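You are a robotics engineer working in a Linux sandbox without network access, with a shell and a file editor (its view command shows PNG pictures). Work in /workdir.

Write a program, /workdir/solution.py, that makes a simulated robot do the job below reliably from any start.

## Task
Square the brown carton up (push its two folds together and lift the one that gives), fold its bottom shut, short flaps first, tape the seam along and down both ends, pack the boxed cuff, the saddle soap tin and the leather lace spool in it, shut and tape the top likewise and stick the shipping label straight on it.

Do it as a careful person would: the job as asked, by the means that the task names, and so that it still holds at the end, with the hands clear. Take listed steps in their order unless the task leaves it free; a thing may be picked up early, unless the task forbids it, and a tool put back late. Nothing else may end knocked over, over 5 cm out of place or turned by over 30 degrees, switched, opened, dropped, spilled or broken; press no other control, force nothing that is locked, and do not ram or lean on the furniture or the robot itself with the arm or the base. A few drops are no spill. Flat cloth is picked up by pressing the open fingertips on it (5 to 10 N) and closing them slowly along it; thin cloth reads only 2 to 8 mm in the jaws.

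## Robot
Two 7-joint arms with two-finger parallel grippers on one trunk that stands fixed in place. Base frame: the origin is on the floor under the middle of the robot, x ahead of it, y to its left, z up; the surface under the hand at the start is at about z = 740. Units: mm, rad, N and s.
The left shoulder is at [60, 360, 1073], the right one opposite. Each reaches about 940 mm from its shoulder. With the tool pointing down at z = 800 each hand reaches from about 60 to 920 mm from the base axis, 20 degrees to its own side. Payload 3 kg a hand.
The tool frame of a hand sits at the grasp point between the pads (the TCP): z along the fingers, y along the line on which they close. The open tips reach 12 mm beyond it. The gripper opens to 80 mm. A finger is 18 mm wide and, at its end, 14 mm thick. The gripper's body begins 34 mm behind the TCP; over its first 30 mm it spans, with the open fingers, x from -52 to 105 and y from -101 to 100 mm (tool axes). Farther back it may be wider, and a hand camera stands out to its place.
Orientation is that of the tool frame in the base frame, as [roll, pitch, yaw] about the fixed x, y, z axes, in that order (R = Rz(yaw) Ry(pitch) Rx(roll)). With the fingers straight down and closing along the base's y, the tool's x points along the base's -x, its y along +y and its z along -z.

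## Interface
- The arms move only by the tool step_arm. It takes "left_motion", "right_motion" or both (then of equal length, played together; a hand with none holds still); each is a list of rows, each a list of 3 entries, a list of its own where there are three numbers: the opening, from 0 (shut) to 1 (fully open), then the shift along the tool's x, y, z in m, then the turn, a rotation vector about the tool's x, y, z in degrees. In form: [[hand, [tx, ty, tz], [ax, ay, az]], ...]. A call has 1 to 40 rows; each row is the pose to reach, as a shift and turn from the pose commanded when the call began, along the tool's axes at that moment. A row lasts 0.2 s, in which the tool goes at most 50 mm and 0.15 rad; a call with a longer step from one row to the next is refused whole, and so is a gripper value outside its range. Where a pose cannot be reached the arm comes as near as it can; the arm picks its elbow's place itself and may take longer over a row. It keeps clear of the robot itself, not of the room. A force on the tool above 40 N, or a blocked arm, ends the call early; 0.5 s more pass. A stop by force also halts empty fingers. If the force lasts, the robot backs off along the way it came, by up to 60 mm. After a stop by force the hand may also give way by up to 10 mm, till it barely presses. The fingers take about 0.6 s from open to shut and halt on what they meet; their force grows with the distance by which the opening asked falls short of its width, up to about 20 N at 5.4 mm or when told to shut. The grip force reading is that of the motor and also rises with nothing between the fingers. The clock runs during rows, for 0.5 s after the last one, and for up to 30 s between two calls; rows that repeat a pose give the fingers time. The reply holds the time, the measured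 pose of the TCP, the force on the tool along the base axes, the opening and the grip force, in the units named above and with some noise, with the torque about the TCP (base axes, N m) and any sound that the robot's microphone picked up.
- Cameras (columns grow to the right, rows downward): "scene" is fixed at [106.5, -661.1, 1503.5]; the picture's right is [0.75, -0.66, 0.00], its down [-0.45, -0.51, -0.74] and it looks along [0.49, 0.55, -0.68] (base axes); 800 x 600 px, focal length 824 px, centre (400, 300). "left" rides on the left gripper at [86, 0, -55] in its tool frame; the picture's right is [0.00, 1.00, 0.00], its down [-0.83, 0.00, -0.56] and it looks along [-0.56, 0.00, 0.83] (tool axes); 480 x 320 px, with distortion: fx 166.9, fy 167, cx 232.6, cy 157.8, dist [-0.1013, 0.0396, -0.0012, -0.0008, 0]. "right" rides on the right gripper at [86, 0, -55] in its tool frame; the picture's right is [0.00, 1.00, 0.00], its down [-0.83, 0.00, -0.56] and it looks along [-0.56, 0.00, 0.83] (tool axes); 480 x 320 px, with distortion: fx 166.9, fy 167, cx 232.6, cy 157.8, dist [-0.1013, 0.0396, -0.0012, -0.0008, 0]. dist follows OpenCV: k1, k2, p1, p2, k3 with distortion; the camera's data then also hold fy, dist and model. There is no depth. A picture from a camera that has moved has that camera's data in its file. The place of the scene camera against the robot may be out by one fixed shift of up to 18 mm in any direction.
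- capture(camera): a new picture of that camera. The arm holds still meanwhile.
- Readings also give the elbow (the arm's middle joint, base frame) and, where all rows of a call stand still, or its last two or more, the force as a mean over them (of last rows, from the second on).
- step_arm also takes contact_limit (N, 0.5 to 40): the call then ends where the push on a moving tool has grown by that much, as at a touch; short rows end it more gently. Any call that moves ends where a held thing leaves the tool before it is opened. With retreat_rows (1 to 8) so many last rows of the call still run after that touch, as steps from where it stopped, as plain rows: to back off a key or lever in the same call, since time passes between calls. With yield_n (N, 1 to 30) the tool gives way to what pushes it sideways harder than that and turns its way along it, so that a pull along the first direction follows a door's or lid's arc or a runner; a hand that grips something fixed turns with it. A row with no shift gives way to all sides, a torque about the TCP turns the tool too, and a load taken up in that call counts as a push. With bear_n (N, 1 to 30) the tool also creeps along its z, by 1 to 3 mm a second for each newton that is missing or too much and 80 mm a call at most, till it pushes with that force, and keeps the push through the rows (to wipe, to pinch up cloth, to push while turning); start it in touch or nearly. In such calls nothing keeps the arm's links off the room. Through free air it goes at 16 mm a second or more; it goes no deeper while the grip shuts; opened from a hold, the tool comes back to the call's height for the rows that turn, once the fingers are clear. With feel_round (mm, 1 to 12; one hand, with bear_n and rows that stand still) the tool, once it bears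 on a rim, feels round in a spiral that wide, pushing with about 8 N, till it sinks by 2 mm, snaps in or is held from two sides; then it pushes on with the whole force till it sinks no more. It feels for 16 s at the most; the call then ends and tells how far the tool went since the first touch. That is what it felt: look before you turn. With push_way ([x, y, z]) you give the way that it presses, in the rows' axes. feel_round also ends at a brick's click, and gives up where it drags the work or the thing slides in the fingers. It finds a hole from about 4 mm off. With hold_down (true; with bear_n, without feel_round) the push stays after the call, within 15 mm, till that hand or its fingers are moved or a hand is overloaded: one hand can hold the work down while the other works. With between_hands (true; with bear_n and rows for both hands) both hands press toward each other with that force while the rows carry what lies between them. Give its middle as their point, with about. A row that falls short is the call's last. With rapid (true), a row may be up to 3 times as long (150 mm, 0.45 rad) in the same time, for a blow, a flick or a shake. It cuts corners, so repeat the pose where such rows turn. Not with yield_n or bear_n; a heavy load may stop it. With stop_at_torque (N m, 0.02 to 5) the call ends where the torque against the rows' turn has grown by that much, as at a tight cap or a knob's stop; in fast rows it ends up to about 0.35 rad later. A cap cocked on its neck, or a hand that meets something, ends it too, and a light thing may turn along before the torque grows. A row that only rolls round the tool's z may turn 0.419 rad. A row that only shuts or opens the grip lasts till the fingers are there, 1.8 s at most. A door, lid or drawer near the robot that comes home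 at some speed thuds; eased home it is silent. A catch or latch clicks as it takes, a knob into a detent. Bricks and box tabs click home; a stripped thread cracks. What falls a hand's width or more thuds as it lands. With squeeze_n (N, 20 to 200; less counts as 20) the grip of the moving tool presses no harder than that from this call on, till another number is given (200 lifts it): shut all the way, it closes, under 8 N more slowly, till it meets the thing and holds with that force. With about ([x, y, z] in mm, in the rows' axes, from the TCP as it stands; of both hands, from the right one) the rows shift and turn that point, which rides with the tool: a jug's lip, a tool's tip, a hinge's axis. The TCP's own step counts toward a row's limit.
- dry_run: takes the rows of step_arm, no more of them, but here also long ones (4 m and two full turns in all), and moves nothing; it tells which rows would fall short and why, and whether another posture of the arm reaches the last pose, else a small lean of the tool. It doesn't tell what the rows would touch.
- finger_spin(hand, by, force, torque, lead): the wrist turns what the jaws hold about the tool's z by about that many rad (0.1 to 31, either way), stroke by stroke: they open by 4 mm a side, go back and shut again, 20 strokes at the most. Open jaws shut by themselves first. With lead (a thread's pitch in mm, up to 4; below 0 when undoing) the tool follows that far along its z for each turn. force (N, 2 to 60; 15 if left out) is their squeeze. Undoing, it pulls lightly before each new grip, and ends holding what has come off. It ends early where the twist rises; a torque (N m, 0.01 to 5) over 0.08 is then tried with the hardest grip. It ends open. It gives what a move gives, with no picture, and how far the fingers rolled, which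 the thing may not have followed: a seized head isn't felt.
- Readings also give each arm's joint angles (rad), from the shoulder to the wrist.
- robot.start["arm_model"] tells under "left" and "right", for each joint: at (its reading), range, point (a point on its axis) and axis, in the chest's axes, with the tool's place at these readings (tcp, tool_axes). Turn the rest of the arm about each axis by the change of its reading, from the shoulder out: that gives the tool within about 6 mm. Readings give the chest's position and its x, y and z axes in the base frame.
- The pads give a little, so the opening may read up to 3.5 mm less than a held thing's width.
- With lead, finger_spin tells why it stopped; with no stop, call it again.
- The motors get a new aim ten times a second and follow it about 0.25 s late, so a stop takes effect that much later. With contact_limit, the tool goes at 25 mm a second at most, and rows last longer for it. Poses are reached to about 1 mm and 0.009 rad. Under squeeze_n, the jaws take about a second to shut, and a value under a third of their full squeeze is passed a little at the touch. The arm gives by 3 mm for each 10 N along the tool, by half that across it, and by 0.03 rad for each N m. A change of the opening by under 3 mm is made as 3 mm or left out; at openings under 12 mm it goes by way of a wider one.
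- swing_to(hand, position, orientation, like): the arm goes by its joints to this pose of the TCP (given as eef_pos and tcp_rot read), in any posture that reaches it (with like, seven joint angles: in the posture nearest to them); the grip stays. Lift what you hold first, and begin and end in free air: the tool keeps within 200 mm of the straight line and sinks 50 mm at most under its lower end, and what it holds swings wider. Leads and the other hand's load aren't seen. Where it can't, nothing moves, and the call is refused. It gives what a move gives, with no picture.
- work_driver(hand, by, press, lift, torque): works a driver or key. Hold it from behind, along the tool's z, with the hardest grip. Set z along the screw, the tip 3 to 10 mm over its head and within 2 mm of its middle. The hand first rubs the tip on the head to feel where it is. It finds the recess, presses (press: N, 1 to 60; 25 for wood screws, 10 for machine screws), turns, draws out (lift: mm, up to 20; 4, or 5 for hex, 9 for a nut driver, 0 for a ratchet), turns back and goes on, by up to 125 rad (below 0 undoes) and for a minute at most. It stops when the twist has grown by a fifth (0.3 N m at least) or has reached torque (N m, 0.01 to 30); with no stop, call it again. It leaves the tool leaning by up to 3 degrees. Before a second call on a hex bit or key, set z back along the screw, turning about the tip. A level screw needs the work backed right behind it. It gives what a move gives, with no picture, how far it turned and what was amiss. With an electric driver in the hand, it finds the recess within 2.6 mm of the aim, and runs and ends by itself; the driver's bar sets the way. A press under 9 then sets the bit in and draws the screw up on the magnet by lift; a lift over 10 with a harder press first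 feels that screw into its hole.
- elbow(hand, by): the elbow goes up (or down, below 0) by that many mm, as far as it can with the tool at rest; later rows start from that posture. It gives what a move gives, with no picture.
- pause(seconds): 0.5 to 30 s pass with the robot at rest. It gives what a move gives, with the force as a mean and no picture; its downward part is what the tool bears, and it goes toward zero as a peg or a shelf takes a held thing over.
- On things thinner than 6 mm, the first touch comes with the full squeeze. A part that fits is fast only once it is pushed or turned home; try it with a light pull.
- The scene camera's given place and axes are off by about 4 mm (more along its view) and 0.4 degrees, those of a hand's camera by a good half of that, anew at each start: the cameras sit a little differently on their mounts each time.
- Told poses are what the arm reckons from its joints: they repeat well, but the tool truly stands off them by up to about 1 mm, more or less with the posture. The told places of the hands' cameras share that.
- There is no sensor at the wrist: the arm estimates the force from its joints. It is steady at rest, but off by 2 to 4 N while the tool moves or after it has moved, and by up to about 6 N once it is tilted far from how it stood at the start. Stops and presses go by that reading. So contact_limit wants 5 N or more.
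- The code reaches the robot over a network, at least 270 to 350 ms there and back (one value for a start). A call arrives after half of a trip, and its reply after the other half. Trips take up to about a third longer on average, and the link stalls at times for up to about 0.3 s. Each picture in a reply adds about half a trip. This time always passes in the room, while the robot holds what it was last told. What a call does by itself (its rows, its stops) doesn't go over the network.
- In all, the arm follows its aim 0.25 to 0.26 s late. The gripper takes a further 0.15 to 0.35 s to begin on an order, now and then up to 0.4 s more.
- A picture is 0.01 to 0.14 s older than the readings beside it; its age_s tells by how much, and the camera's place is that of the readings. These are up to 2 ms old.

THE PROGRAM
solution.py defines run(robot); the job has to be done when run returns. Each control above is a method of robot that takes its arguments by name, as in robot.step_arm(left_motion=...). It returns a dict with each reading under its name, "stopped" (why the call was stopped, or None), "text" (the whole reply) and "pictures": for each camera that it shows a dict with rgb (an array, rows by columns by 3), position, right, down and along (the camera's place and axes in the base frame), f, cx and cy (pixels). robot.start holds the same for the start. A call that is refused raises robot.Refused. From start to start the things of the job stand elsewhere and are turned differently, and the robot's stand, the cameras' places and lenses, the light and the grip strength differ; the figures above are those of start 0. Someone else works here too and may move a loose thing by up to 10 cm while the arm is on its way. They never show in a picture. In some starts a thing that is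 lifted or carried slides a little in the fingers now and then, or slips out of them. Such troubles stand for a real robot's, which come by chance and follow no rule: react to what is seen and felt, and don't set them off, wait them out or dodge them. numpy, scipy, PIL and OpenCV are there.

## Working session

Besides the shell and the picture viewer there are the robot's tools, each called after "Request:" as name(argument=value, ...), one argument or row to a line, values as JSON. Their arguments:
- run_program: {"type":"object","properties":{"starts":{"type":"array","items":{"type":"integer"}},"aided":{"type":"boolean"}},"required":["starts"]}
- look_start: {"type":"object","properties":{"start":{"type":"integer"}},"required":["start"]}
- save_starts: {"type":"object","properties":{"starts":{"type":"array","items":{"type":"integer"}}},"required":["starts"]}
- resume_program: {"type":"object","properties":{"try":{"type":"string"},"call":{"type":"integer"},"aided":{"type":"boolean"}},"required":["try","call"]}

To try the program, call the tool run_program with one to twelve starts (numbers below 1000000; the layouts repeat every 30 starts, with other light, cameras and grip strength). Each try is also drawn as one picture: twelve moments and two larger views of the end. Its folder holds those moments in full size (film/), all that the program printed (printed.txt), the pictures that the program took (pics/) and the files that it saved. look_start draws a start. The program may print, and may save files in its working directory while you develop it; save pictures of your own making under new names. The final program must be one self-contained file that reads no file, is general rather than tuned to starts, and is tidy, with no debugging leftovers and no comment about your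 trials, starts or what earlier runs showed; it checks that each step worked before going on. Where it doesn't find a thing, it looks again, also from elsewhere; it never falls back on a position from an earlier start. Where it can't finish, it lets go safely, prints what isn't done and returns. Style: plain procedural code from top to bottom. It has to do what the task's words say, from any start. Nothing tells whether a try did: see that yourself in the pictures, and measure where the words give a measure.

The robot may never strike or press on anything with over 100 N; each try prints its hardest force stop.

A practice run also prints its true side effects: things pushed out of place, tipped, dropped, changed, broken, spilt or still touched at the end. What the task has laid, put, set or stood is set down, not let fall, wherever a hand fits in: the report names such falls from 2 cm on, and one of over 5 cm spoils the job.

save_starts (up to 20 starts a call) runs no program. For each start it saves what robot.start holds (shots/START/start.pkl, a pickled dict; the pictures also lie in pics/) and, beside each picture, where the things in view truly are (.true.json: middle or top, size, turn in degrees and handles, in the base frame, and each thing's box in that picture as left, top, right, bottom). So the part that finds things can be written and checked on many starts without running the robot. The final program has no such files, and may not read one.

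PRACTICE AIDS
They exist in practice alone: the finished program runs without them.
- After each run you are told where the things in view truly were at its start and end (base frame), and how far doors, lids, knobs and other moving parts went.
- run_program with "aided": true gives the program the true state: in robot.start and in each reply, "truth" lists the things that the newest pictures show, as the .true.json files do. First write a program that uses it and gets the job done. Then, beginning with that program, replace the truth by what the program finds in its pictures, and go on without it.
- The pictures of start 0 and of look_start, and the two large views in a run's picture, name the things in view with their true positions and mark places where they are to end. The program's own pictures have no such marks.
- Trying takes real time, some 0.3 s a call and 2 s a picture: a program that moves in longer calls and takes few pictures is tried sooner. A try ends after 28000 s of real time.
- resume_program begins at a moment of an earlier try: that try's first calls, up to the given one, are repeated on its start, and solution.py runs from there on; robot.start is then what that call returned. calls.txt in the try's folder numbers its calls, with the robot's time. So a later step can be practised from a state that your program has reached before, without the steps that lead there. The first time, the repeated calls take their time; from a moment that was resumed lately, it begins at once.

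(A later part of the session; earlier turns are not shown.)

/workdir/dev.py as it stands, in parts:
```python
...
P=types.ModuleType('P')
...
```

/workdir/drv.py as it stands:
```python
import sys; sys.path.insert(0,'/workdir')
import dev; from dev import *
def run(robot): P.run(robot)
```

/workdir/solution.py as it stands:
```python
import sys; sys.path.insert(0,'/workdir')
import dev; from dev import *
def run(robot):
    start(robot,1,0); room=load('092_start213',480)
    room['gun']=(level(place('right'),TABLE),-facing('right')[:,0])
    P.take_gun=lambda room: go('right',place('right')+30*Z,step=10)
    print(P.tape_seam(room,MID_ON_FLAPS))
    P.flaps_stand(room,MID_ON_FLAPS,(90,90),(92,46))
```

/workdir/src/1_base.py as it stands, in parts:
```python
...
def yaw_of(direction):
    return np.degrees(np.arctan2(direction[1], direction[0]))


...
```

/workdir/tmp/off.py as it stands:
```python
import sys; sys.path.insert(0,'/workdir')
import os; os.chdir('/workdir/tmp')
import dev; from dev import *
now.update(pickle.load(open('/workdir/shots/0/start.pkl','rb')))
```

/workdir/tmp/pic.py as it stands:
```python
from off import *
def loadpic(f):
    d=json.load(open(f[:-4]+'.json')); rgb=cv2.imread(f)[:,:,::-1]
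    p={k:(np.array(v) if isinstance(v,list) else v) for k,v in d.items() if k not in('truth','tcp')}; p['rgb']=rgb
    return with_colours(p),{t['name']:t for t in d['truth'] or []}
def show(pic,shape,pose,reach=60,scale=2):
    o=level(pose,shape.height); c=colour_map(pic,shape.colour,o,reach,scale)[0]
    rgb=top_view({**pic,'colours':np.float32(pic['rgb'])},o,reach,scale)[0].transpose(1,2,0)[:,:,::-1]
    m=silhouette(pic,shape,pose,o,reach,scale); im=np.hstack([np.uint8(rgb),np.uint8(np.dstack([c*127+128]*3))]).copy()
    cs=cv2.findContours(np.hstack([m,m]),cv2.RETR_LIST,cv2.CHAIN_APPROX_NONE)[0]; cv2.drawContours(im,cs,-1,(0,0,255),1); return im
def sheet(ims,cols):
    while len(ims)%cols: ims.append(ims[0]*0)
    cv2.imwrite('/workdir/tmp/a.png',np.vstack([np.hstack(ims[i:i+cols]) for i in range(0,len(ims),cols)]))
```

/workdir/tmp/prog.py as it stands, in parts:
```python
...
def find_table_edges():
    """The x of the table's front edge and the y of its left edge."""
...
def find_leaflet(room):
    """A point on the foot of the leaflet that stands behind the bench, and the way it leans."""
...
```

```bash
cd /workdir && sed -n 1,430p src/3_job.py
```

```text
# ---------------------------------------------------------------- the goods

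DEPTHS = {CUFF: (10, 3), TIN: (10, 3), SPOOL: (17, 3)}  # grasp heights under the top; the spool is best held by its core
HAND_OUTLINE = np.array(
    [(x, y, z) for x in (-9, 9) for y in (-54, -40, 40, 54) for z in (12, -10)]
    + [(x, y, z) for x in (-31, 31) for y in (-104, 104) for z in (-34, -110)]
    + [(-52, 0, -43), (108, 0, -48), (108, 0, -80)]
    + [(60 * cos(a), 60 * sin(a), -200) for a in range(0, 360, 45)], float)


def outside_block(points, centre, along, half, top):
    """How far points lie outside an upright block."""
    offset = points - centre
    over = np.column_stack([np.abs(offset @ along) - half[0], np.abs(offset @ np.cross(Z, along)) - half[1],
                            points[:, 2] - top])
    return np.linalg.norm(np.maximum(over, 0), axis=1) + np.minimum(over.max(axis=1), 0)


def room_for_hand(p, R, name, room):
    """The least distance from the open hand to the things round the named one."""
    points = p + HAND_OUTLINE @ R.T
    foot, back = room["leaflet"]
    spare_cartons = vec(room["front"] + BENCH_DEPTH + 124, room["left"] - 190, TABLE)
    gaps = [((foot - points) @ back + 0.72 * (points[:, 2] - TABLE)).min() * 0.81 + 10,
            outside_block(points, spare_cartons, X, (126, 186), TABLE + 42).min(),
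            room["left"] + 90 - points[:, 1].max()]
    for other, (centre, along) in room["goods"].items():
        if other != name:
            length, width, height = GOODS[other]
            gaps.append(outside_block(points, centre, along, (length / 2, width / 2), TABLE + height).min())
    if room["box"]:
        gaps.append(outside_block(points, *room["box"], (HALF_LONG + 5, HALF_WIDE + 50), TABLE + 180).min())
    else:
        gaps.append(outside_block(points, *room["flat"], (FLAT_LONG / 2, FLAT_WIDE / 2), FLAT_TOP).min() + 8)
    return min(gaps)


def goods_tool(yaw, lean, roll=0):
    """Fingers down and closing across the yaw, leaning about their closing line and rolled about the other."""
    return rot(Z, yaw) @ rot(X, roll) @ rot(Y, lean) @ DOWN


def backed_off(p, R, distance):
    return p - distance * R[:, 2], R


def choose_grasp(name, room, leans, blocked):
    """The best grasp that keeps clear of the neighbours, suits the arm and is unlike those that were blocked."""
    centre, along = room["goods"][name]
    (length, width, height), depths = GOODS[name], DEPTHS[name]
    yaws = [yaw_of(along), yaw_of(-along)] if length > width else range(-90, 91, 15)
    options = []
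    for yaw, lean, roll, depth in itertools.product(yaws, leans, (0, -15, 15), depths):
        p, R = level(centre, TABLE + height - depth), goods_tool(yaw, lean, roll)
        score = min(room_for_hand(p, R, name, room), 14) + depth / 3
        score -= abs(yaw) / 45 + (abs(lean - leans[0]) + abs(roll)) / 8
        score -= 20 * sum(apart(p, other) < 10 and abs(R[:, 1] @ closing) > cos(40) for other, closing in blocked)
        if (p + HAND_OUTLINE @ R.T)[:, 2].min() > TABLE + 1:
            options.append((score, p, R, lean))
    for _, p, R, lean in sorted(options, key=lambda option: -option[0]):
        if posture("left", [backed_off(p, R, 110), (p + 42 * Z, R), (p, R)])[0] < 0.3:
            return p, R, lean
    raise Unfinished(f"the {name} is out of reach")


def holds(name):
    return -11 < gap("left") - GOODS[name][1] < 4


def pick_up(name, room, leans):
    """Take one of the goods in the left hand and lift it a little. Returns the grasp."""
    blocked = []
    for _ in range(8):
        expected = room["goods"][name]
        p, R, lean = choose_grasp(name, room, leans, blocked)
        if np.linalg.norm(p - place("left")) > 160 or np.trace(facing("left").T @ R) < 2.5:
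            hover("left", [backed_off(p, R, 110), (p, R)], 1, TABLE + 230)
        go("left", (*backed_off(p, R, 110), 1), rest=1)
        if not still_there(name, room):
            continue
        centre, along = room["goods"][name]
        turn = wrap(yaw_of(along) - yaw_of(expected[1]), 180)
        if apart(centre, p) > 8 or abs(turn) > 8:
            continue
        p, R = level(centre, p[2]), rot(Z, turn) @ R
        if go("left", backed_off(p, R, 55)) and go("left", p, step=12, contact_limit=10):
            grip("left", 0)
            go("left", p + 42 * Z, step=15, rest=1)
            if holds(name):
                return p, R, lean
            if gap("left") > 10:
                touch("left", p)
            grip("left", 1)
        else:
            blocked.append((p, R[:, 1]))
        go("left", backed_off(p, R, 110))
    raise Unfinished(f"the {name} could not be picked up")


def put_down(p, R):
    """Lower what the left hand holds till it stands, let go and back off."""
    go("left", (p + 12 * Z, R))
    touch("left", p - 3 * Z)
    grip("left", 1)
    go("left", backed_off(p, R, 110), rest=1)


def stand_spool_up(guess, room):
    """Take the spool that lies on its side, tip it most of the way over and let it settle on a flange."""
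    sighting = locate(look("left", level(guess, TABLE + 25), 210), FALLEN_SPOOL, guess, 40, range(0, 180, 10))
    if sighting.match < SURE:
        return
    p = level(sighting.centre, TABLE + 25)

    def trouble(pose):
        return posture("left", [backed_off(*pose, 110), pose])[0] - min(room_for_hand(*pose, SPOOL, room), 10) / 10

    taking = min(((p, goods_tool(yaw_of(way * sighting.along), -12)) for way in (1, -1)), key=trouble)
    yaw = yaw_of(-taking[1][:, 0])
    tipped = min(((p + 6 * Z, goods_tool(yaw + turn, 50)) for turn in (0, -30, 30, -60, 60, -90, 90)), key=trouble)
    hover("left", [backed_off(*taking, 110), taking, tipped], 1, TABLE + 230)
    go("left", backed_off(*taking, 110), backed_off(*taking, 55))
    if go("left", p, step=12, contact_limit=10):
        grip("left", 0)
        go("left", p + 20 * Z, (p + 20 * Z, tipped[1]), step=15, turn=0.1)
        touch("left", p + 2 * Z)
        grip("left", 1)
    go("left", backed_off(place("left"), facing("left"), 110))


def set_aside(name, spot, room):
    """Carry one of the goods, low over the table, to a spot."""
    for _ in range(4):
        p, R, lean = pick_up(name, room, (20, 34, 0, -20))
        p, R = level(spot, p[2]), goods_tool(0, lean)
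        go("left", (p + 42 * Z, R), step=25, turn=0.1)
        if not holds(name):
            find_goods(room)
            continue
        put_down(p, R)
        room["goods"][name] = (level(spot, TABLE), X)
        if still_there(name, room):
            return
    raise Unfinished(f"the {name} could not be set aside")


def clear_the_bench(room):
    """Stand the goods in a row along the table's left edge, out of the way of the hands."""
    near_to_far = sorted(GOODS, key=lambda name: room["goods"][name][0][0])
    for name in sorted(GOODS, key=lambda name: -room["goods"][name][0][1]):
        set_aside(name, vec(room["front"] + 85 + 120 * near_to_far.index(name), room["left"] - 62, 0), room)


# ---------------------------------------------------------------- squaring the carton

def pressing_poses(centre, yaw):
    """Both hands with their shut tips on the flat carton, on a line through its middle."""
    poses = []
    for hand in HANDS:
        out = rot(Z, yaw) @ SIDE[hand]
        poses.append((level(centre + 98 * out, FLAT_TOP + 14), tool(-Z * cos(12) - out * sin(12), out), 0))
    return poses


def before_leaflet(room, y, distance):
    """The place at this y that lies that far in front of the leaflet's foot, or as near to it as suits the arms."""
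    foot, back = room["leaflet"]
    return vec(np.clip(foot[0] - (y - foot[1]) * back[1] / back[0] - distance, 430, 490), y, TABLE)


def slide_flat(room):
    """Slide and turn the flat carton under both hands till it lies clear of everything, its folds left and right."""
    gun, nose = room["gun"]
    goal = before_leaflet(room, max(room["middle"] + 80, (gun + 195 * nose)[1] + 310, room["label"][0][1] + 390), 200)
    for _ in range(8):
        centre, along = room["flat"] = find_flat(room)
        turn = wrap(-90 - yaw_of(along))
        if apart(centre, goal) < 15 and abs(turn) < 3:
            return
        stroke = np.clip(turn, -60, 60)
        end = goal - np.interp(abs(turn), (15, 55), (0, 50)) * X
        start = pressing_poses(centre, -stroke / 2)
        for hand, pose, last in zip(HANDS, start, pressing_poses(end, stroke / 2)):
            hover(hand, [pose, last], 0, TABLE + 230)
        together([[(p + 12 * Z, R) for p, R, _ in start]])
        sunk = []
        for hand, (p, _, _) in zip(HANDS, start):
            touch(hand, p - 10 * Z)
            sunk.append((place(hand)[2] - 2.5 - p[2]) * Z)
        way = []
        for share in np.linspace(0, 1, 9):
            middle = centre + (end - centre) * vec(min(1, 2.5 * share), share, 0)
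            way.append([(p + low, R) for (p, R, _), low in zip(pressing_poses(middle, stroke * (share - 0.5)), sunk)])
        log("sunk", sunk[0][2].round(1), sunk[1][2].round(1), gap("left"), gap("right"))
        if min(low[2] for low in sunk) > -9:
            together(way, step=12)
            room["flat"] = (end, rot(Z, stroke) @ along)
        move({hand: [place(hand) + 100 * Z] for hand in HANDS})
    raise Unfinished("the flat carton could not be laid straight")


def open_flat(room):
    """Stop the left fold with one hand, push the right fold toward it and carry it up and over."""
    centre, along = room["flat"]
    centre = level(centre, TABLE)
    stop, upright = centre - 205 * along + 13.5 * Z, tool(-Z, -along)
    hook = (centre + 173 * along + 30 * Z, tool(-0.16 * along - Z, np.cross(along, Z)))
    hover("left", [(stop, upright)], 0.6, TABLE + 230)
    hover("right", [hook], 0.5, TABLE + 230)
    move({"left": [stop + 60 * Z, stop + 12 * Z], "right": [hook[0] + 60 * Z, hook[0]]})
    if not (go("left", stop, stop + 16 * along, step=5) and touch("right", hook[0] - 20 * Z, 5)):
        return
    go("right", place("right") + Z)
    if not touch("right", place("right") - 30 * along, 10):
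        return
    stop, hinge = stop + 16 * along, place("right") - 150 * along

    def arc(angle):
        squeeze = np.interp(angle, (20, 24, 76, 82), (4, 2, 2, 6))
        return hinge + (150 - squeeze) * (along * cos(angle) + Z * sin(angle))

    def giving_way(angle):
        lean = np.interp(angle, (36, 66), (0, 22))
        return stop - 10 * sin(lean) * along + 7 * sin(lean) * Z, tool(along * sin(lean) - Z * cos(lean), -along)

    if not together([(giving_way(a), arc(a)) for a in [*range(0, 21, 2), *range(22, 83, 3)]], step=9, rest=2):
        return
    trace("open")
    go("left", place("left") - 20 * along + 40 * Z, place("left") - 60 * along + 70 * X + 150 * Z,
       (place("left") - 100 * along + 80 * X + 260 * Z, upright))
    go("right", *map(arc, [*range(86, 135, 4), 136]))
    wait(12)
    go("right", *[arc(a) + (2 if a > 92 else 11) * Z for a in range(130, 79, -5)])
    go("right", place("right") + 40 * Z + 40 * along)


def square_up(room):
    """Open the flat carton into a tube that lies on the table."""
    slide_flat(room)
    calibrate("left", FLAT, *room["flat"], 440)
    for _ in range(4):
        slide_flat(room)
        open_flat(room)
        for hand in HANDS:
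            rise(hand)
        centre, along = room["flat"]
        room["box"] = (centre - 50 * along, along)
        if find_box(room, LYING, FLAT)[0] is LYING:
            return
        room["flat"], room["box"] = room["box"], None
    raise Unfinished("the carton would not open")


# ---------------------------------------------------------------- turning the carton

def squeeze_poses(point, across, back, half, tilt=14):
    """Both hands, nearly level, with their tips on opposite walls and their cameras toward `back`."""
    poses = []
    for hand in HANDS:
        inward = -across * np.sign(across @ SIDE[hand])
        poses.append((point - inward * (half + 12 * cos(tilt) + 9 * sin(tilt)),
                      tool(inward * cos(tilt) - back * sin(tilt), back)))
    return poses


def quarter_turn(start, end, axis, half, corners, offset, first_roll):
    """Squeeze the carton between the hands, lift it and turn it by a right angle about a level axis.

    start and end are the middle of its walls; corners and offset (where it is held) count from there.
    If the hold is lost on the way, the hands stop and leave it.
    """
    back = rot(axis, first_roll) @ Z
    askew = wrap(90 - yaw_of(axis), 180)

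    def held(angle, lift, clear=-3.5):
        Q = rot(Z, askew * angle / 90) @ rot(axis, angle)
        middle = start + (end - start) * angle / 90
        middle[2] = TABLE + lift - min(Q[2] @ corner for corner in corners)
        return squeeze_poses(middle + Q @ offset, Q @ axis, Q @ back, half + clear)

    def squeeze():
        return np.linalg.norm(place("left") - place("right")) - np.linalg.norm(aim["left"][0] - aim["right"][0])

    for hand, over, first, last in zip(HANDS, held(0, 110, 60), held(0, 0), held(90, 0)):
        hover(hand, [over, first, last], 0.8)
    together([held(0, 110, 60), held(0, 10, 30), held(0, 0, 10)])
    together([held(0, 0)], step=4, rest=2)
    firm = max(squeeze() - 3.3, 3)
    for angle in range(0, 91, 15):
        if not together([held(max(0, angle - 7), 14), held(angle, 14)], step=12, turn=0.09, rest=1) or squeeze() < firm:
            trace(f"lost at {angle}")
            together([held(angle, 14, 35)], step=10)
            break
    else:
        together([held(90, -2)], step=4, rest=2)
        together([held(90, 0, 35)], step=10)
    move({hand: [place(hand) + 130 * Z + 25 * SIDE[hand]] for hand in HANDS})


def block_corners(*spans):
    return [sum(parts) for parts in itertools.product(*spans)]


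def stand_bottom_up(room):
    """Stand the lying tube on its far flaps."""
    for _ in range(5):
        if find_box(room, LYING, STANDING)[0] is STANDING:
            return
        centre, along = room["box"]
        ahead = np.cross(Z, along)
        corners = block_corners((-126 * ahead, 126 * ahead), (-79 * Z, 79 * Z))
        quarter_turn(centre, room["spot"], -along, HALF_LONG + CARD / 2, corners, 25 * Z, -38)
        room["box"] = (room["spot"], along)
    raise Unfinished("the carton could not be stood on end")


def turn_upright(room):
    """Turn the carton from its open flaps over its far end onto its taped bottom."""
    for before, after in ((BOTTOM_UP, ON_ITS_END), (ON_ITS_END, UPRIGHT)):
        for _ in range(5):
            if find_box(room, before, after)[0] is after:
                break
            centre, along = room["box"]
            axis, half = np.cross(Z, along), HALF_WIDE + CARD / 2
            if before is BOTTOM_UP:
                corners = block_corners((-109 * along, 109 * along), (-126 * Z, 53 * Z))
                quarter_turn(centre, room["spot"] + 30 * X, axis, half, corners, 0 * Z, -50)
            else:
                corners = block_corners((-126 * along, 53 * along), (-109 * Z, 109 * Z))
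                quarter_turn(centre, room["spot"], axis, half, corners, 35 * Z - 15 * along, -76)
        else:
            raise Unfinished("the carton could not be turned upright")


def swivel(room, mid, short, spread, goal_along):
    """Pinch the far or the left long flap, which leans out by `spread`, and turn the carton on its spot."""
    for _ in range(4):
        centre, along = room["box"]
        out, goal_out = (np.cross(Z, v) * np.sign(np.cross(Z, v) @ (X + Y)) for v in (along, goal_along))
        turn = wrap(yaw_of(goal_out) - yaw_of(out))
        if abs(turn) < 6 and apart(centre, room["spot"]) < 20:
            room["box"] = (centre, along * np.sign(along @ goal_along))
            return
        up = Z * cos(spread) + out * sin(spread)
        reach, R = HALF_WIDE * out + WALL / 2 * Z + 50 * up, tool(-up, np.cross(Z, out))
        lift = 12 * (mid == MID_ON_FLAPS)
        way = [(level(centre + (room["spot"] - centre) * share, mid) + rot(Z, turn * share) @ reach,
                rot(Z, turn * share) @ R) for share in np.linspace(0, 1, 7)]
        hover("left", [backed_off(*way[0], 55), *way[::3]], 0.6)
        go("left", backed_off(*way[0], 55))
        if go("left", way[0][0], step=12, contact_limit=8):
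            grip("left", 0)
            if 1 < gap("left") < 7:
                go("left", *[(p + lift * Z, R) for p, R in way], way[-1], step=20, turn=0.1)
                room["box"] = (room["spot"], rot(Z, turn) @ along)
            grip("left", 0.6)
        go("left", backed_off(place("left"), facing("left"), 70))
        find_box(room, open_carton(mid, short, -spread))
    raise Unfinished("the carton could not be turned on the spot")


# ---------------------------------------------------------------- folding the flaps

def finger_on(point, R, normal, side):
    """Where the open hand stands when the tip of its finger on that side touches a plane at the point."""
    sign = np.sign(R[:, 1] @ side)
    corners = np.array([(x, sign * y, 12) for x in (-9, 9) for y in (40, 54)]) @ R.T
    middle = corners.mean(axis=0)
    return point - middle + normal * ((middle - corners) @ normal).max()


def folding_poses(hinges, across, half, angle, radius, tilt, splay=0, clear=2):
    """Both hands, each with its inner finger on one of two facing flaps that are folded by this angle."""
    poses = []
    for hand in HANDS:
        out = across * np.sign(across @ SIDE[hand])
        toward = np.cross(Z, out) * -np.sign(np.cross(Z, out)[0])
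        lean = out * cos(splay) - toward * sin(splay)
        R = tool(-lean * sin(tilt) - Z * cos(tilt), toward * cos(splay) + out * sin(splay))
        normal = out * cos(angle) + Z * sin(angle)
        point = hinges + half * out + radius * (Z * cos(angle) - out * sin(angle)) + clear * normal
        poses.append((finger_on(point, R, normal, -out), R, 1))
    return poses


def reach_behind_flaps(poses):
    for hand, pose in zip(HANDS, poses):
        hover(hand, [pose], 1)
    together([[(p + 50 * Z,) for p, _, _ in poses], poses])


def fold_short_flaps(centre, along, mid):
    """Fold both short flaps in together, and so far past flat that they stay about flat."""
    def at(angle, clear=2):
        radius = np.interp(angle, (0, 20, 45, 70, 90, 135), (66, 58, 48, 40, 36, 38))
        return folding_poses(level(centre, mid + 47), along, HALF_LONG, angle, radius,
                             np.interp(angle, (90, 130), (18, 8)), 15, clear)

    reach_behind_flaps(at(0, 20))
    together([at(angle) for angle in [*range(0, 157, 10), 157]], step=15)
    wait(25)
    together([at(angle) for angle in (140, 120, 100, 80)], step=15)
    move({hand: [place(hand) + 130 * Z] for hand in HANDS})


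def fold_long_flaps(centre, along, mid, spread):
    """Crease both long flaps down together. Let go, they stand about half open."""
    def at(angle, clear=2):
        radius = np.interp(angle, (0, 20, 45, 70), (66, 58, 46, 34))
        clear += np.interp(angle, (-45, -25), (4, 0))
        return folding_poses(level(centre, mid + 51), np.cross(Z, along), HALF_WIDE, angle, radius, 25, 0, clear)

    first = at(-spread, 2)
    reach_behind_flaps([(p + 22 * SIDE[hand], R, 1) for hand, (p, R, _) in zip(HANDS, first)])
    together([first] + [at(angle) for angle in range(-30, 91, 10) if angle > -spread], step=15)
    wait(8)
    together([at(angle) for angle in (70, 50, 30)], step=15)
    move({hand: [place(hand) + 80 * Z + 30 * SIDE[hand]] for hand in HANDS})


def spread_long_flaps(centre, along):
    """Bend both long flaps outward together, so that a hand fits in between them."""
    def at(angle):
        poses = []
        for hand in HANDS:
            out = np.cross(Z, along) * np.sign(np.cross(Z, along) @ SIDE[hand])
            R = tool(-Z * cos(22) - out * sin(22), out)
            tip = level(centre, MID_ON_BOTTOM + 51) + HALF_WIDE * out + 58 * (Z * cos(angle) + out * sin(angle))
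            poses.append((tip - R @ vec(11, 0, 13), R, 0.8))
        return poses
```

```bash
cd /workdir && sed -n 431,850p src/3_job.py
```

```text
    for hand, (p, R, _) in zip(HANDS, at(-16)):
        hover(hand, [(p + 90 * SIDE[hand], R), (p, R)], 0.8)
    together([[(p + 60 * Z,) for p, _, _ in at(-16)], at(-16)])
    together([at(angle) for angle in range(0, 71, 10)], step=12)
    wait(8)
    together([at(angle) for angle in (55, 40, 25)], step=15)
    move({hand: [place(hand) + 70 * Z, place(hand) + 110 * Z + 70 * SIDE[hand]] for hand in HANDS})


# ---------------------------------------------------------------- taping

RIGHT_BASE = vec(60, -360, 0)
STRETCHES = {"far end", "far edge", "first half", "second half", "last stretch", "near edge", "near end"}


def gun_grasp(gun):
    """The grasp on the lying gun's handle, close behind the roll."""
    grip_point, nose = gun
    return level(grip_point, TABLE + 29), tool(-Z, -nose)


def on_the_roll(gun, height=0):
    """The right hand with both open fingertips on the lying gun's roll, in line with the handle, where it won't tip."""
    grip_point, nose = gun
    under = np.cross(nose, Z)
    R = tool(-Z * cos(27) - under * sin(27), -under)
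    return level(grip_point + 75 * nose - 2 * under, TABLE + 54 + height) - R @ vec(-9, 0, 12), R


def slide_gun(room, goal):
    """Press on the roll and slide the lying gun to the goal."""
    for attempt in range(7):
        hover("right", [on_the_roll(room["gun"], 130), on_the_roll(room["gun"]), on_the_roll(goal)], 0.65, TABLE + 190)
        go("right", on_the_roll(room["gun"], 130), rest=1)
        expected, gun = room["gun"], find_gun(room)
        room["gun"] = gun
        if apart(gun[0], goal[0]) < 8 and gun[1] @ goal[1] > cos(4 + 2 * attempt):
            return
        if apart(gun[0], expected[0]) > 30:
            if goal is not room["gun home"] and apart(expected[0], room["gun home"][0]) < 15:
                room["gun home"] = gun  # someone has laid it elsewhere
            continue
        go("right", on_the_roll(gun, 12), rest=2)
        unloaded = force("right")[2]
        go("right", on_the_roll(gun, -3), step=3, rest=2)
        log("roll force", round(force("right")[2] - unloaded, 1))
        if force("right")[2] > unloaded + 3:
            # The gun only turns with the hand while it slides, so a short way is made longer.
            detour = max(0, 25 - apart(gun[0], goal[0]) / 2) * (gun[1] @ goal[1] < cos(4))
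            halfway = ((gun[0] + goal[0]) / 2 - detour * gun[1], unit(gun[1] + goal[1]))
            go("right", on_the_roll(halfway, -3), on_the_roll(goal, -3), step=12, turn=0.05, rest=1)
            room["gun"] = goal
        go("right", on_the_roll(room["gun"], 130))
    raise Unfinished("the tape gun could not be slid along the table")


def handy_place(room):
    """The nearest place for the gun where the hand can take it upright, clear of the feeder and the carton."""
    (home, home_nose), (label, along) = room["gun home"], room["label"]
    outline = vec(-114, 11), vec(-114, -11), vec(-50, 11), vec(10, 22), vec(75, 25), vec(130, 30), vec(193, 43)
    fingers = [vec(u, w) for u in (-31, 31) for w in (52, 80, 104)] + [vec(-108, 15)]

    def spread(points, grip_point, nose):
        return level(grip_point, TABLE) + np.array(points) @ [nose, np.cross(nose, Z)]

    p, R, _ = tab_pose(*label_approach(room["label"]), 0, 38)
    peeling = p - 10 * along - 4 * Z + np.array([(x, y, -34) for x in (-31, 0, 31) for y in range(-104, 105, 16)]) @ R.T

    def cost(gun):
        way = np.vstack([spread(outline, home + (gun[0] - home) * share, unit(home_nose + (gun[1] - home_nose) * share))
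                         for share in (0.25, 0.5, 0.75, 1)])
        margins = (outside_block(spread(fingers, *gun), label + 14 * along, along, (72, 59), LABEL_TOP).min() - 14,
                   outside_block(way, label + 26 * along, along, (64, 59), LABEL_TOP).min() - 12,
                   outside_block(way, *room["box"], (HALF_LONG, HALF_WIDE), FREE).min() - 30,
                   outside_block(peeling, gun[0] - 50 * gun[1], gun[1], (64, 11), TABLE + 47).min() - 6,
                   outside_block(peeling, spread([(75, -28)], *gun)[0], gun[1], (53, 53), TABLE + 58).min() - 6,
                   apart(gun[0], RIGHT_BASE) - 370)
        return apart(gun[0], home) + abs(yaw_of(gun[1]) - yaw_of(home_nose)) - 30 * np.minimum(margins, 0).sum()

    return min(((home + vec(x, y, 0), rot(Z, turn) @ home_nose)
                for x in range(-40, 101, 10) for y in range(0, 221, 10) for turn in (0, -12, 12)), key=cost)


def take_gun(room):
    handy = handy_place(room)
    log("handy", handy[0].round(), yaw_of(handy[1]), "from", room["gun home"][0].round())
    for _ in range(5):
        slide_gun(room, handy)
        p, R = gun_grasp(room["gun"])
        hover("right", [(p + 130 * Z, R), (p, R), (p + 270 * Z, DOWN)], 0.65, TABLE + 190)
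        go("right", p + 130 * Z, rest=1)
        room["gun"] = find_gun(room)
        p, R = gun_grasp(room["gun"])
        if apart(p, handy[0]) > 12:
            continue
        if go("right", (p + 55 * Z, R)) and go("right", p, step=12, contact_limit=10):
            grip("right", 0)
            if abs(gap("right") - 22) < 3:
                go("right", p + 30 * Z, step=10)
                return
            grip("right", 0.65)
        go("right", p + 130 * Z)
    raise Unfinished("the tape gun could not be picked up")


def put_gun_back(room):
    p, R = gun_grasp(room["gun"])
    go("right", (p + 300 * Z, DOWN), (p + 200 * Z, R), step=25, turn=0.1)
    swing("right", p + 200 * Z, R, [(p, R)])
    go("right", p + 12 * Z, step=25)
    touch("right", p - 3 * Z, 5)
    grip("right", 0.65)
    go("right", p + 150 * Z)


def gun_pose(roller, run, pitch, droop):
    """The hand's pose with the gun's roller at a point. At pitch 90 its nose points down, at less it trails."""
    nose, under = -run * cos(pitch) - Z * sin(pitch), run * sin(pitch) - Z * cos(pitch)
    return roller - 180 * nose - 31 * under, tool(np.cross(nose, under), -nose) @ rot(Y, -droop)


def tape_seam(room, mid):
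    """Hold the long flaps shut and run one strip up the far end, along the seam and down the near end.

    Returns the stretches on which tape was heard coming off the roll.
    """
    take_gun(room)
    centre, along = room["box"]
    top, left, taped, droop = level(centre, mid + 53), np.cross(Z, along), set(), 0

    def roller(end, *points):
        """The roller so far past the far (1) or near (-1) end's edge and so high above it, at this pitch."""
        edge = top + end * (HALF_LONG + CARD / 2) * along
        return [gun_pose(edge - ahead * along + up * Z, -along, pitch, droop) for ahead, up, pitch in points]

    (p, R), = roller(1, (-20, 50, 100))
    aside = (p - 170 * Y, R)
    go("right", place("right") + 120 * Z, (place("right") + 270 * Z, DOWN), aside, step=25, turn=0.1)
    swing("right", *aside, roller(1, (-20, -40, 100), (110, 8, 60)) + roller(-1, (4, -38, 42)))
    droop = gun_droop()
    log("droop", round(droop, 1))

    press = top - 45 * along
    hover("left", [(press, tool(-Z, -along))], 0.8)
    go("left", press + 58 * Z)
    go("left", (press + 36 * Z, None, 0.7), (press + 21 * Z, None, 0.5), (press + 14 * Z, None, 0.4), step=6, rest=3)
    go("left", press + 6 * Z, step=3, rest=2)
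    trace("held")

    def roll(stretch, poses):
        heard.clear()
        go("right", *poses, step=4, turn=0.04, rest=3)
        if "rip" in " ".join(heard):
            taped.add(stretch)
        trace(stretch, ["right"])
        return stretch in taped

    def roll_on_wall(stretch, end, depth, heights, pitch):
        """The gun gives in the jaws, so the roller is pushed in deeper till the tape is heard to take."""
        for depth in (depth, depth + 2.5, depth + 5):
            if roll(stretch, roller(end, *[(end * depth, up, pitch) for up in heights])):
                break
        return depth

    go("right", *roller(1, (-20, 50, 100), (-20, -40, 100)), step=20)
    depth = roll_on_wall("far end", 1, 0, [-40], 100)
    roll_on_wall("far edge", 1, depth + 1.5, [-40, -14], 100)
    roll("first half", roller(1, (-14, -6, 100), (-14, 8, 102), (-3, 14, 104), (10, 8, 108), (65, 8, 110)))
    if droop > 3:
        # With the roller pressed on the seam, the hand can turn itself straight on the handle.
        droop = 0
        go("right", *roller(1, (65, 7, 110)), turn=0.03, rest=2)
        trace("straight", ["right"])
        droop = gun_droop()
        log("droop", round(droop, 1))

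    # The first stretch of tape holds the flaps. The left hand makes way and then steadies the carton from the side.
    steady = top + 30 * along + 62 * left + 7 * Z, tool(-left - 1.2 * Z, left)
    go("left", press + 25 * Z, press + 40 * left + 50 * Z, press + 150 * left + 120 * Z)
    swing("left", steady[0] + 80 * left + 110 * Z, steady[1], [steady])
    roll("second half", roller(1, (85, 8, 85), (110, 8, 60), (160, 8, 45)))
    go("left", (steady[0] + 30 * Z, None, 0.8))
    go("left", steady[0], step=6, rest=2)
    roll("last stretch", roller(-1, (-5, 8, 40), (10, 9, 38), (21, 3, 36), (21, -12, 34), (14, -20, 34)))
    depth = roll_on_wall("near edge", -1, -1, [-22], 34)
    roll_on_wall("near end", -1, depth, [-22, -38], 34)
    roll("cut", roller(-1, (4, -38, 42), (4, -38, 53), (40, -38, 53)))
    go("left", steady[0] + 70 * Z + 30 * left, steady[0] + 150 * Z + 100 * left)
    park("left")
    go("right", *roller(-1, (40, 20, 55), (0, 50, 65), (-80, 50, 85)), aside, step=20)
    put_gun_back(room)
    return taped


def flaps_stand(room, mid, wanted, otherwise):
    """Tells whether the (short, long) flaps stand nearer to the wanted angles than to the others."""
    shapes = [open_carton(mid, *angles) for angles in (wanted, otherwise)]
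    return find_box(room, *shapes)[0] is shapes[0]


def shut_and_tape(room, mid, spread):
    """Fold the four flaps that stand up, the short ones first, and tape them."""
    swivel(room, mid, 0, spread, Y)
    for _ in range(3):
        fold_short_flaps(*room["box"], mid)
        if flaps_stand(room, mid, (92, -spread), (0, -spread)):
            break
    else:
        raise Unfinished("the short flaps would not stay in")
    swivel(room, mid, 92, spread, X)
    for _ in range(3):
        fold_long_flaps(*room["box"], mid, spread)
        if flaps_stand(room, mid, (92, 46), (92, -spread)):
            break
    else:
        raise Unfinished("the long flaps would not fold")
    taped = set()
    for _ in range(2):
        taped |= tape_seam(room, mid)
        log("sounds missing", STRETCHES - taped)
        if flaps_stand(room, mid, (90, 90), (92, 46)) and taped >= STRETCHES:
            return
    raise Unfinished("the tape would not go on")


# ---------------------------------------------------------------- packing

PACKING_LEAN = 28


def set_down_inside(name, spot, camera_side, room):
    """Carry one of the goods into the carton and stand it on a spot. The hand only fits in lengthwise."""
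    from_p, from_R, lean = pick_up(name, room, (PACKING_LEAN,))
    p, R = spot + (from_p[2] - TABLE) * Z, goods_tool(yaw_of(-camera_side), lean)
    over = level(p, TABLE + 235)
    beside = level(over + 260 * Y, place("left")[2])
    if not (go("left", beside, level(beside, over[2]), (over, R), step=25, turn=0.1) and holds(name)):
        return
    go("left", p + 6 * Z, step=8, contact_limit=10)
    trace("in")
    arrived = place("left")[2] < p[2] + 16
    if arrived:
        touch("left", p - 3 * Z)
        trace(f"down {place('left')[2] - p[2]:.1f}")
        grip("left", 0.95)
    go("left", level(place("left"), over[2]), step=20)
    if not arrived and holds(name):
        go("left", (level(beside, over[2]), from_R), beside, from_p + 42 * Z, step=25, turn=0.1)
        put_down(from_p, from_R)


def pack(room):
    """Lay the cuff on the carton's floor, then stand the tin and the spool on it."""
    floor, seen_inside = TABLE + CARD + 0.5, []
    park("right")
    need(find_box(room, SPREAD_OPEN, UPRIGHT)[0] is SPREAD_OPEN, "the long flaps would not stay spread")
    for name, offset, side, height in ((CUFF, -12, -1, floor), (TIN, -39, -1, floor + 36), (SPOOL, 17, 1, floor + 36)):
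        for _ in range(4):
            centre, along = room["box"]
            across = np.cross(Z, along)
            set_down_inside(name, level(centre + offset * across, height), side * across, room)
            shape, yaws = shape_of(name, height)
            sighting = locate(find_box(room, SPREAD_OPEN)[1], shape, centre, 75, yaws, on_bench(room, seen_inside))
            if apart(room["box"][0], centre) < 10:
                room["box"] = (centre, along)  # a flap that the hand has brushed shifts the outline a little
            log("inside", name, sighting.centre.round(), round(sighting.match, 2))
            if sighting.match > SURE:
                break
            find_goods(room)
        else:
            raise Unfinished(f"the {name} could not be packed")
        del room["goods"][name]
        if name != CUFF:
            seen_inside.append((sighting.centre, 35))


# ---------------------------------------------------------------- the label

def tab_pose(fold, along, roll, bend=62, jaws=0, pitch=62):
    """The right hand with the edge of the label's end tab, bent up from the fold, in the middle of its rear pad."""
    slope, normal = along * cos(pitch) - Z * sin(pitch), along * sin(pitch) + Z * cos(pitch)
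    edge = fold + TAB * (Z * sin(bend) - along * cos(bend))
    return edge + jaws / 2 * normal, tool(slope, np.cross(along, Z)) @ rot(Y, roll), jaws / 80


def label_approach(label):
    """The fold of the label on the feeder, its direction, and the roll of the hand that suits the arm there."""
    middle, along = label
    fold = level(middle - (LABEL_LONG / 2 - TAB - 1) * along, LABEL_TOP)

    def strain(roll):
        p, R, _ = tab_pose(fold, along, roll)
        cost, q = posture("right", [(p - 25 * Z, R), (p - 30 * along + 130 * Z, R)])
        return cost + max(0, 0.45 - abs(q[5])) + abs(roll) / 400

    return fold, along, min((-35, -25, -15, 0, 15, 25, 35), key=strain)


def peel_label(room):
    """Lift the overhanging end of the label with one finger, pinch it and peel the label off the feeder."""
    for _ in range(5):
        expected = room["label"][0]
        room["label"] = find_label(room, expected, 190, 110)
        if apart(room["label"][0], expected) > 20:
            continue
        fold, along, roll = label_approach(room["label"])
        lifting = [tab_pose(fold + bend / 13 * Z, along, roll, bend, 38) for bend in (0, 13, 26, 39)]
        p, R, opening = lifting[0]
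        under, before = p - 4 * Z, p - 4 * Z - 10 * along
        hover("right", [(before, R), lifting[-1]], opening, TABLE + 230)
        go("right", before + 30 * Z, step=20)
        if go("right", before, step=8) and go("right", under, *lifting, step=2.5, rest=2):
            grip("right", 0)
            trace(f"label pinched roll {roll} gap {gap('right')} q={vec(*now['right_joint angles']).round(2)}")
            if 0.05 < gap("right") < 2:
                p = place("right")
                go("right", p + 8 * Z, p - 8 * along + 28 * Z, p - 25 * along + 70 * Z, p - 30 * along + 130 * Z, step=5)
                trace(f"peeled gap {gap('right')}")
                if gap("right") > 0.05:
                    return roll
            grip("right", opening)
        go("right", place("right") - 30 * along, step=5)
    raise Unfinished("the label could not be peeled off")


def stick_label(room):
    """Lay the label along the right half of the carton's top, far end first, and press it down."""
    centre, along = room["box"]
    park("left", centre[1] + 330)
    roll = peel_label(room)
    middle = level(centre - 34 * np.cross(Z, along), MID_ON_BOTTOM + 52)
    fold = middle - (LABEL_LONG / 2 - TAB) * along

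    def laying(angle, lift=0):
        swung = (LABEL_LONG - TAB) * (Z * sin(angle) + along * (1 - cos(angle)))
        return tab_pose(fold + swung + lift * Z, along, roll)

    hover("right", [laying(68, 60), laying(68), laying(0)], height=FREE - 40)
    go("right", laying(68, 20), step=15, rest=3)
    go("right", *[laying(angle, -2) for angle in range(63, -1, -9)], step=5, rest=4)
    trace("laid")
    # The front finger comes down on the label and holds it while the rear one pulls off the glue.
    p, R, _ = tab_pose(fold, along, roll, 24 + abs(roll) / 7, 56, 96)
    go("right", tab_pose(fold, along, roll, 60, 16, 68), tab_pose(fold, along, roll, 52, 30, 78),
       tab_pose(fold, along, roll, 40, 50, 88), (p, R, 0.7), step=2.5, turn=0.04, rest=3)
    trace("held")
    go("right", (p - 12 * along + 1.2 * Z, R, 1), step=4, rest=4)
    trace("free")
    go("right", place("right") + 110 * Z, step=15)
    hover("right", [(middle + 60 * Z, tool(-Z, -along))], 0.4, TABLE + 190)
    for offset in (43, 14, -14, -43):
        go("right", middle + offset * along + 20 * Z)
        go("right", middle + offset * along + 8 * Z, step=4, rest=3)
        trace("press")
        go("right", middle + offset * along + 20 * Z)
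    rise("right")
    top = MID_ON_BOTTOM + 52
    sighting = locate(find_box(room, SHUT)[1], Shape("white", top, [slab(LABEL_LONG, LABEL_WIDE, top, top)]),
                      middle, 40, about(along, 20))
    log("label on box", (sighting.centre - middle)[:2].round(), round(yaw_of(sighting.along) - yaw_of(room["box"][1]), 1), round(sighting.match, 2))
    need(sighting.match > SURE, "the label is not on the carton")


# ---------------------------------------------------------------- the job

def let_go(room):
    """Set down whatever a hand still holds and lift both hands clear."""
    for hand in HANDS:
        stay(hand)
        if aim[hand][2] == 0 and gap(hand) > 10:
            if hand == "left":
                touch(hand, level(place(hand), TABLE + 15))
            else:
                rise(hand, FREE + 80)
                put_gun_back(room)
        grip(hand, 1)
        rise(hand)


def run(the_robot):
    begin(the_robot)
    to_do = ["square the carton up", "shut and tape its bottom", "pack it", "shut and tape its top", "label it"]
    room = {"box": None, "goods": dict.fromkeys(GOODS)}
    try:
        survey(room)
        room["spot"] = before_leaflet(room, max(room["middle"] + 70, 70, room["label"][0][1] + 420), 200)
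        clear_the_bench(room)
        square_up(room)
        stand_bottom_up(room)
        to_do.pop(0)

        shut_and_tape(room, MID_ON_FLAPS, 0)
        slide_gun(room, room["gun home"])
        to_do.pop(0)

        turn_upright(room)
        spread_long_flaps(*room["box"])
        pack(room)
        to_do.pop(0)

        shut_and_tape(room, MID_ON_BOTTOM, SPREAD)
        to_do.pop(0)

        stick_label(room)
        to_do[0] = "put the tape gun back"
        slide_gun(room, room["gun home"])
        for hand in HANDS:
            park(hand)
        print("The carton is packed, taped and labelled.")
    except (Unfinished, robot.Refused) as trouble:
        print(f"Stopped because {trouble}. Not done: {'; '.join(to_do)}.")
        with contextlib.suppress(Unfinished, robot.Refused):
            let_go(room)
```

```bash
cd /workdir && cat dev.py && cat summ.py && cat tmp/t8.py && nproc
```

```text
import sys,pickle,json,numpy as np,glob,types
P=types.ModuleType('P')
src=''.join(open(f).read() for f in sorted(glob.glob('/workdir/src/*.py')))
open('prog.py','w').write(src)
exec(compile(src,'prog.py','exec'),P.__dict__)
globals().update({k:v for k,v in P.__dict__.items() if not k.startswith('__') and k!='run'})
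T={}; TT={}; ROOM={}
def log(*a,**k): print(f"[{now.get('t',0):.0f}]",*a,file=open("log.txt","a"))
P.log=log
def truth(): return {t['name']:t for t in now.get('truth') or []}
def parts():
    return ' '.join(''.join(w[0] for w in n.split()[2:])+f"={t['now']:.0f}" for n,t in sorted(truth().items()) if 'now' in t)
def trace(tag='',hands=HANDS):
    s=f"{tag}:"
    for h in hands: s+=f" {h[0].upper()} e={(place(h)-aim[h][0]).round().astype(int).tolist()} F={force(h).round().astype(int).tolist()} g={gap(h)}"
    s+=' '+' '.join(x.split('heard')[1].strip(': ')[:30] for x in NEW); NEW.clear()
    log(s)
NEW=[]; P.trace=trace
def where(n=3):
    f=sys._getframe(1); st=[]
    while f and len(st)<n:
        if f.f_code.co_filename=='prog.py' and f.f_code.co_name not in('move','go','together','<genexpr>','views','snap','look','find','hover','swing'): st.append(f'{f.f_code.co_name}:{f.f_lineno}')
        f=f.f_back
    return st
_take=P.take_in; LAST=[None]; VERB=[]
def take_in(r):
    _take(r); NEW.extend(l for l in r['text'].splitlines() if 'heard' in l)
    if r.get('pictures'): T.update(truth())
    bad=[l for l in r['text'].split('\n') if 'out of reach' in l]
    if (r['stopped'] and 'as much as was asked' not in r['stopped']) or bad:
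        m=f"!! {where(2)} {str(r['stopped'])[:90]} {[b[-90:] for b in bad]}"; log(m); print(f"[{r['t']:.0f}]",m)
    if VERB: log('  q',where(1),*[f"{h[0]} {np.round(now[h+'_joint angles'],1)} el{np.round(now[h+'_elbow']).astype(int)}" for h in VERB])
    for h in HANDS:
        q=now[h+'_joint angles']; e=now[h+'_elbow']; wall=730-SIDE[h][1]*(e[1]-ROOM.get('middle',0))
        if (q[3]>2.84 or wall<150) and LAST[0]!=(h,where(1)): LAST[0]=(h,where(1)); log('cramped',h,where(2),np.round(q,1),f'wall {wall:.0f}')
    return r
P.take_in=take_in
NP=[0]
def keep(pic,c,name):
    name=f'v{NP[0]:02d}_{name}'.replace(' ','_'); NP[0]+=1
    cv2.imwrite(name+'.png',np.asarray(pic['rgb'])[:,:,::-1])
    d={k:(np.asarray(v).tolist()) for k,v in pic.items() if k not in('rgb','colours')}; d['truth']=now.get('truth'); d['tcp']=[place(c).tolist(),facing(c).tolist()] if c!='scene' else None
    json.dump(d,open(name+'.json','w')); return pic
def cap(c,name): return keep(take_in(P.robot.capture(camera=c))['pictures'][c],c,name)
P.cap=cap
_snap=P.snap
P.snap=lambda h: keep(_snap(h),h,where(1)[0].split(':')[0] if where(1) else 'x')
def true_pose(kind,along):
    t=truth()
    if kind in GOODS and kind in t: return vec(*t[kind]['centre']),t[kind]['yaw'] if kind==CUFF else None
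    if kind=='flat' and 'brown carton inside' in t:
        t=t['brown carton inside']; u=heading(t['yaw']); return level(t['top'],TABLE)+75*u+44.5*np.cross(Z,u),t['yaw']
    if kind=='gun' and 'red tape gun' in t and 'handles' in t['red tape gun']: t=t['red tape gun']; return level(t['handles'][0],TABLE)+54*heading(t['yaw']),t['yaw']
    if kind=='label' and 'shipping label' in t: t=t['shipping label']; return vec(*t['centre']),t['yaw']+90
    if kind=='box':
        W={k:vec(*t[f'brown carton {k} wall']['centre']) for k in('left','right','back') if f'brown carton {k} wall' in t}
        if 'brown carton' in t: W['front']=vec(*t['brown carton']['centre'])
        for a,b in(('left','right'),('front','back')):
            if a in W and b in W:
                d=W[a]-W[b]; return (W[a]+W[b])/2,(yaw_of(d*np.sign(d@along)) if a=='left' and abs(d[2])<50 else None)
def report(kind,pose,extra=''):
    t=true_pose(kind,pose[1]); s=f"see {kind} {pose[0][:2].round()} {yaw_of(pose[1]):.1f}"
    if t: s+=f" err {(pose[0]-t[0])[:2].round(1)}"+(f" {wrap(yaw_of(pose[1])-t[1],180 if kind==CUFF else 360):.1f}" if t[1] is not None else '')+(' ##' if apart(pose[0],t[0])>7 else '')
    log(s,extra)
def wrapf(name,after):
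    f=getattr(P,name)
    def g(*a,**k):
        r=f(*a,**k); after(r,*a); return r
    setattr(P,name,g); globals()[name]=g
wrapf('find_flat',lambda r,room:report('flat',r)); wrapf('find_gun',lambda r,room:report('gun',r)); wrapf('find_label',lambda r,*a:report('label',r))
wrapf('still_there',lambda r,n,room:report(n,room['goods'][n],'' if r else 'NOT THERE'))
wrapf('find_box',lambda r,room,*a:(report('box',room['box'],parts()),save(room)))
wrapf('find_leaflet',lambda r,room:(ROOM.update(room),log('table',round(room['front']),round(room['left']),'leaflet',r[0].round(),yaw_of(r[1]).round(),[T[k].get(j) for k in T if 'leaflet' in k for j in('centre','yaw')])))
def _dr(r):
    t=truth().get('red tape gun')
    if t and 'handles' in t:
        h,c=((vec(*x)-place('right'))@facing('right') for x in(t['handles'][0],t['centre'])); log('droop true',round(np.degrees(np.arctan2(c[2]-h[2],h[0]-c[0])),1),'x',h[0].round(1),'ff',now['right_finger_force'])
wrapf('gun_droop',_dr)
wrapf('survey',lambda r,room:save(room))
def save(room): pickle.dump((room,dict(camera_error)),open(f"room{now['t']:04.0f}.pkl",'wb'))
def load(run,t):
    fs=[f for f in sorted(glob.glob(f'/workdir/runs/{run}/room*.pkl')) if int(f[-8:-4])<=t+1]
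    room,e=pickle.load(open(fs[-1],'rb')); camera_error.update(e); ROOM.update(room); return room
def start(robot,gl=None,gr=None):
    P.begin(robot); T.update(truth())
    if 'arm_model' not in now: now['arm_model']=pickle.load(open('/workdir/shots/0/start.pkl','rb'))['arm_model']
    for h,g in zip(HANDS,(gl,gr)):
        if g is not None: aim[h]=(*aim[h][:2],g)
import sys,glob,re,os
for d in sorted(glob.glob(f'/workdir/runs/{sys.argv[1]}_start*'),key=lambda d:int(d.split('start')[-1])):
    if not os.path.exists(d+'/log.txt'): continue
    L=open(d+'/log.txt').read().split('\n'); n=int(d.split('start')[-1])
    out=[]
    for l in L:
        if re.search(r'sounds|label on box|label pinched|NOT THERE|##|lost at|thud|crack|tear',l): out.append(re.sub(r' q=.*g=\S+|: L e=.*g=\S+| [a-z]{2,3}=-?\d+','',l)[:70])
    walls=[int(l.split('wall')[-1]) for l in L if 'cramped' in l]
    rf=[float(l.split()[-1]) for l in L if 'roll force' in l]
    cnt=lambda k:sum(k in l for l in L)
    print(n,f'(L{n%30})',L[0][L[0].find('table'):][:36],f"wall{min(walls) if walls else '-'} roll{min(rf) if rf else '-'} box{cnt('see box')} gun{cnt('see gun')} flat{cnt('see flat')} cal{cnt('calibrate')}",'|',' ; '.join(out))
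from pic import *
import os
from multiprocessing import Pool
def one(f):
    pic,T=loadpic(f); out=[]
    for n in (TIN,SPOOL):
        if n not in T: continue
        c=vec(*T[n]['centre'])
        if c[2]>762 or ('still' in f and apart(c,pic['position'])>70): continue
        s=locate(pic,shape_of(n)[0],c,20); out.append((n,'still' in f,apart(s.centre,c),s.match,s.pose[3],f))
    return out
fs=sorted(glob.glob('/workdir/runs/09[12]_*/v*still_there.png')+glob.glob('/workdir/runs/09[12]_*/v0[2]_find_goods.png')+glob.glob('/workdir/runs/092_start211/v1*find_goods.png'))
R=sum(Pool(os.cpu_count()).map(one,fs),[])
for n in (TIN,SPOOL):
    for near in (True,False):
        r=[x for x in R if x[0]==n and x[1]==near]; a=np.array([x[2:5] for x in r])
        print(n,near,len(r),'err',np.percentile(a[:,0],[50,90,100]).round(1),'match',np.percentile(a[:,1],[0,10,50]).round(2),'size',a[:,2].min().round(2),a[:,2].max().round(2),max(r,key=lambda x:x[2])[5][-36:])
ims=[]
for f in sorted(glob.glob('/workdir/runs/092_start211/v1[4-9]*find_goods.png')):
    pic,T=loadpic(f); room=load('092_start211',100)
    s=locate(pic,FALLEN_SPOOL,vec(room["front"] + 200, room["middle"] + 290, TABLE),380,range(0,180,15),on_bench(room)); print(s.centre.round(),s.pose[2].round(),round(s.match,2),T[SPOOL]['centre']); ims.append(show(pic,FALLEN_SPOOL,s.pose))
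    print(top_view(pic,level(s.centre,765),1,1)[0][:,1,1].round(2))
sheet(ims,3)
for f in sorted(glob.glob('/workdir/runs/0[89][127]_*/v01_find_leaflet.png')):
    pic,T=loadpic(f); P.views=lambda *a:[pic]
    t=T['carton leaflet']; e=loadpic(f.replace('v01_find_leaflet','v00_find_table_edges'))[0]
    P.views=lambda *a:[e]; front,left=find_table_edges(); P.views=lambda *a:[pic]
    try:
        foot,back=P.find_leaflet({'front':front,'middle':left-620}); print(f[14:26],round(front),round(left),round((vec(*t['centre'])-foot)@back),round(yaw_of(back)-t['yaw']-90,1),end=' | ')
    except Unfinished: print(f[14:26],'NOT',end=' | ')
2
```

```bash
cd /workdir/tmp && cat > t9.py <<'EOF'
from pic import *
for f in sorted(glob.glob('/workdir/runs/0[89][127]_*/v01_find_leaflet.png')):
    pic,T=loadpic(f)
    t=T['carton leaflet']; e=loadpic(f.replace('v01_find_leaflet','v00_find_table_edges'))[0]
    P.views=lambda *a:[e]; front,left=find_table_edges(); P.views=lambda *a:[pic]
    try:
        foot,back=P.find_leaflet({'front':front,'left':left,'middle':left-620}); print(f[14:26],round(front),round(left),round((vec(*t['centre'])-foot)@back),round(yaw_of(back)-t['yaw']-90,1),end=' | ')
    except Unfinished: print(f[14:26],'NOT',end=' | ')
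EOF
python t9.py; cd ..; cp drv.py solution.py
```

```text
087_start200 264 660 100 0.1 | 087_start201 318 660 100 0.7 | 087_start203 264 662 103 -0.2 | 087_start204 212 614 103 0.0 | 087_start205 214 564 103 0.0 | 087_start206 312 614 102 0.4 | 087_start207 220 562 99 0.0 | 091_start200 264 660 100 0.1 | 091_start202 216 614 101 0.0 | 091_start203 264 662 103 -0.2 | 091_start204 212 614 103 0.0 | 091_start205 214 564 103 0.0 | 091_start208 264 564 101 0.0 | 091_start209 214 610 102 0.2 | 091_start210 318 562 97 0.7 | 092_start200 264 660 100 0.1 | 092_start202 214 614 99 0.0 | 092_start209 214 610 102 0.2 | 092_start211 266 662 102 0.0 | 092_start212 216 616 99 0.0 | 092_start213 266 714 102 0.0 | 092_start214 212 614 101 0.1 | 092_start215 316 664 99 -0.0 | 
```

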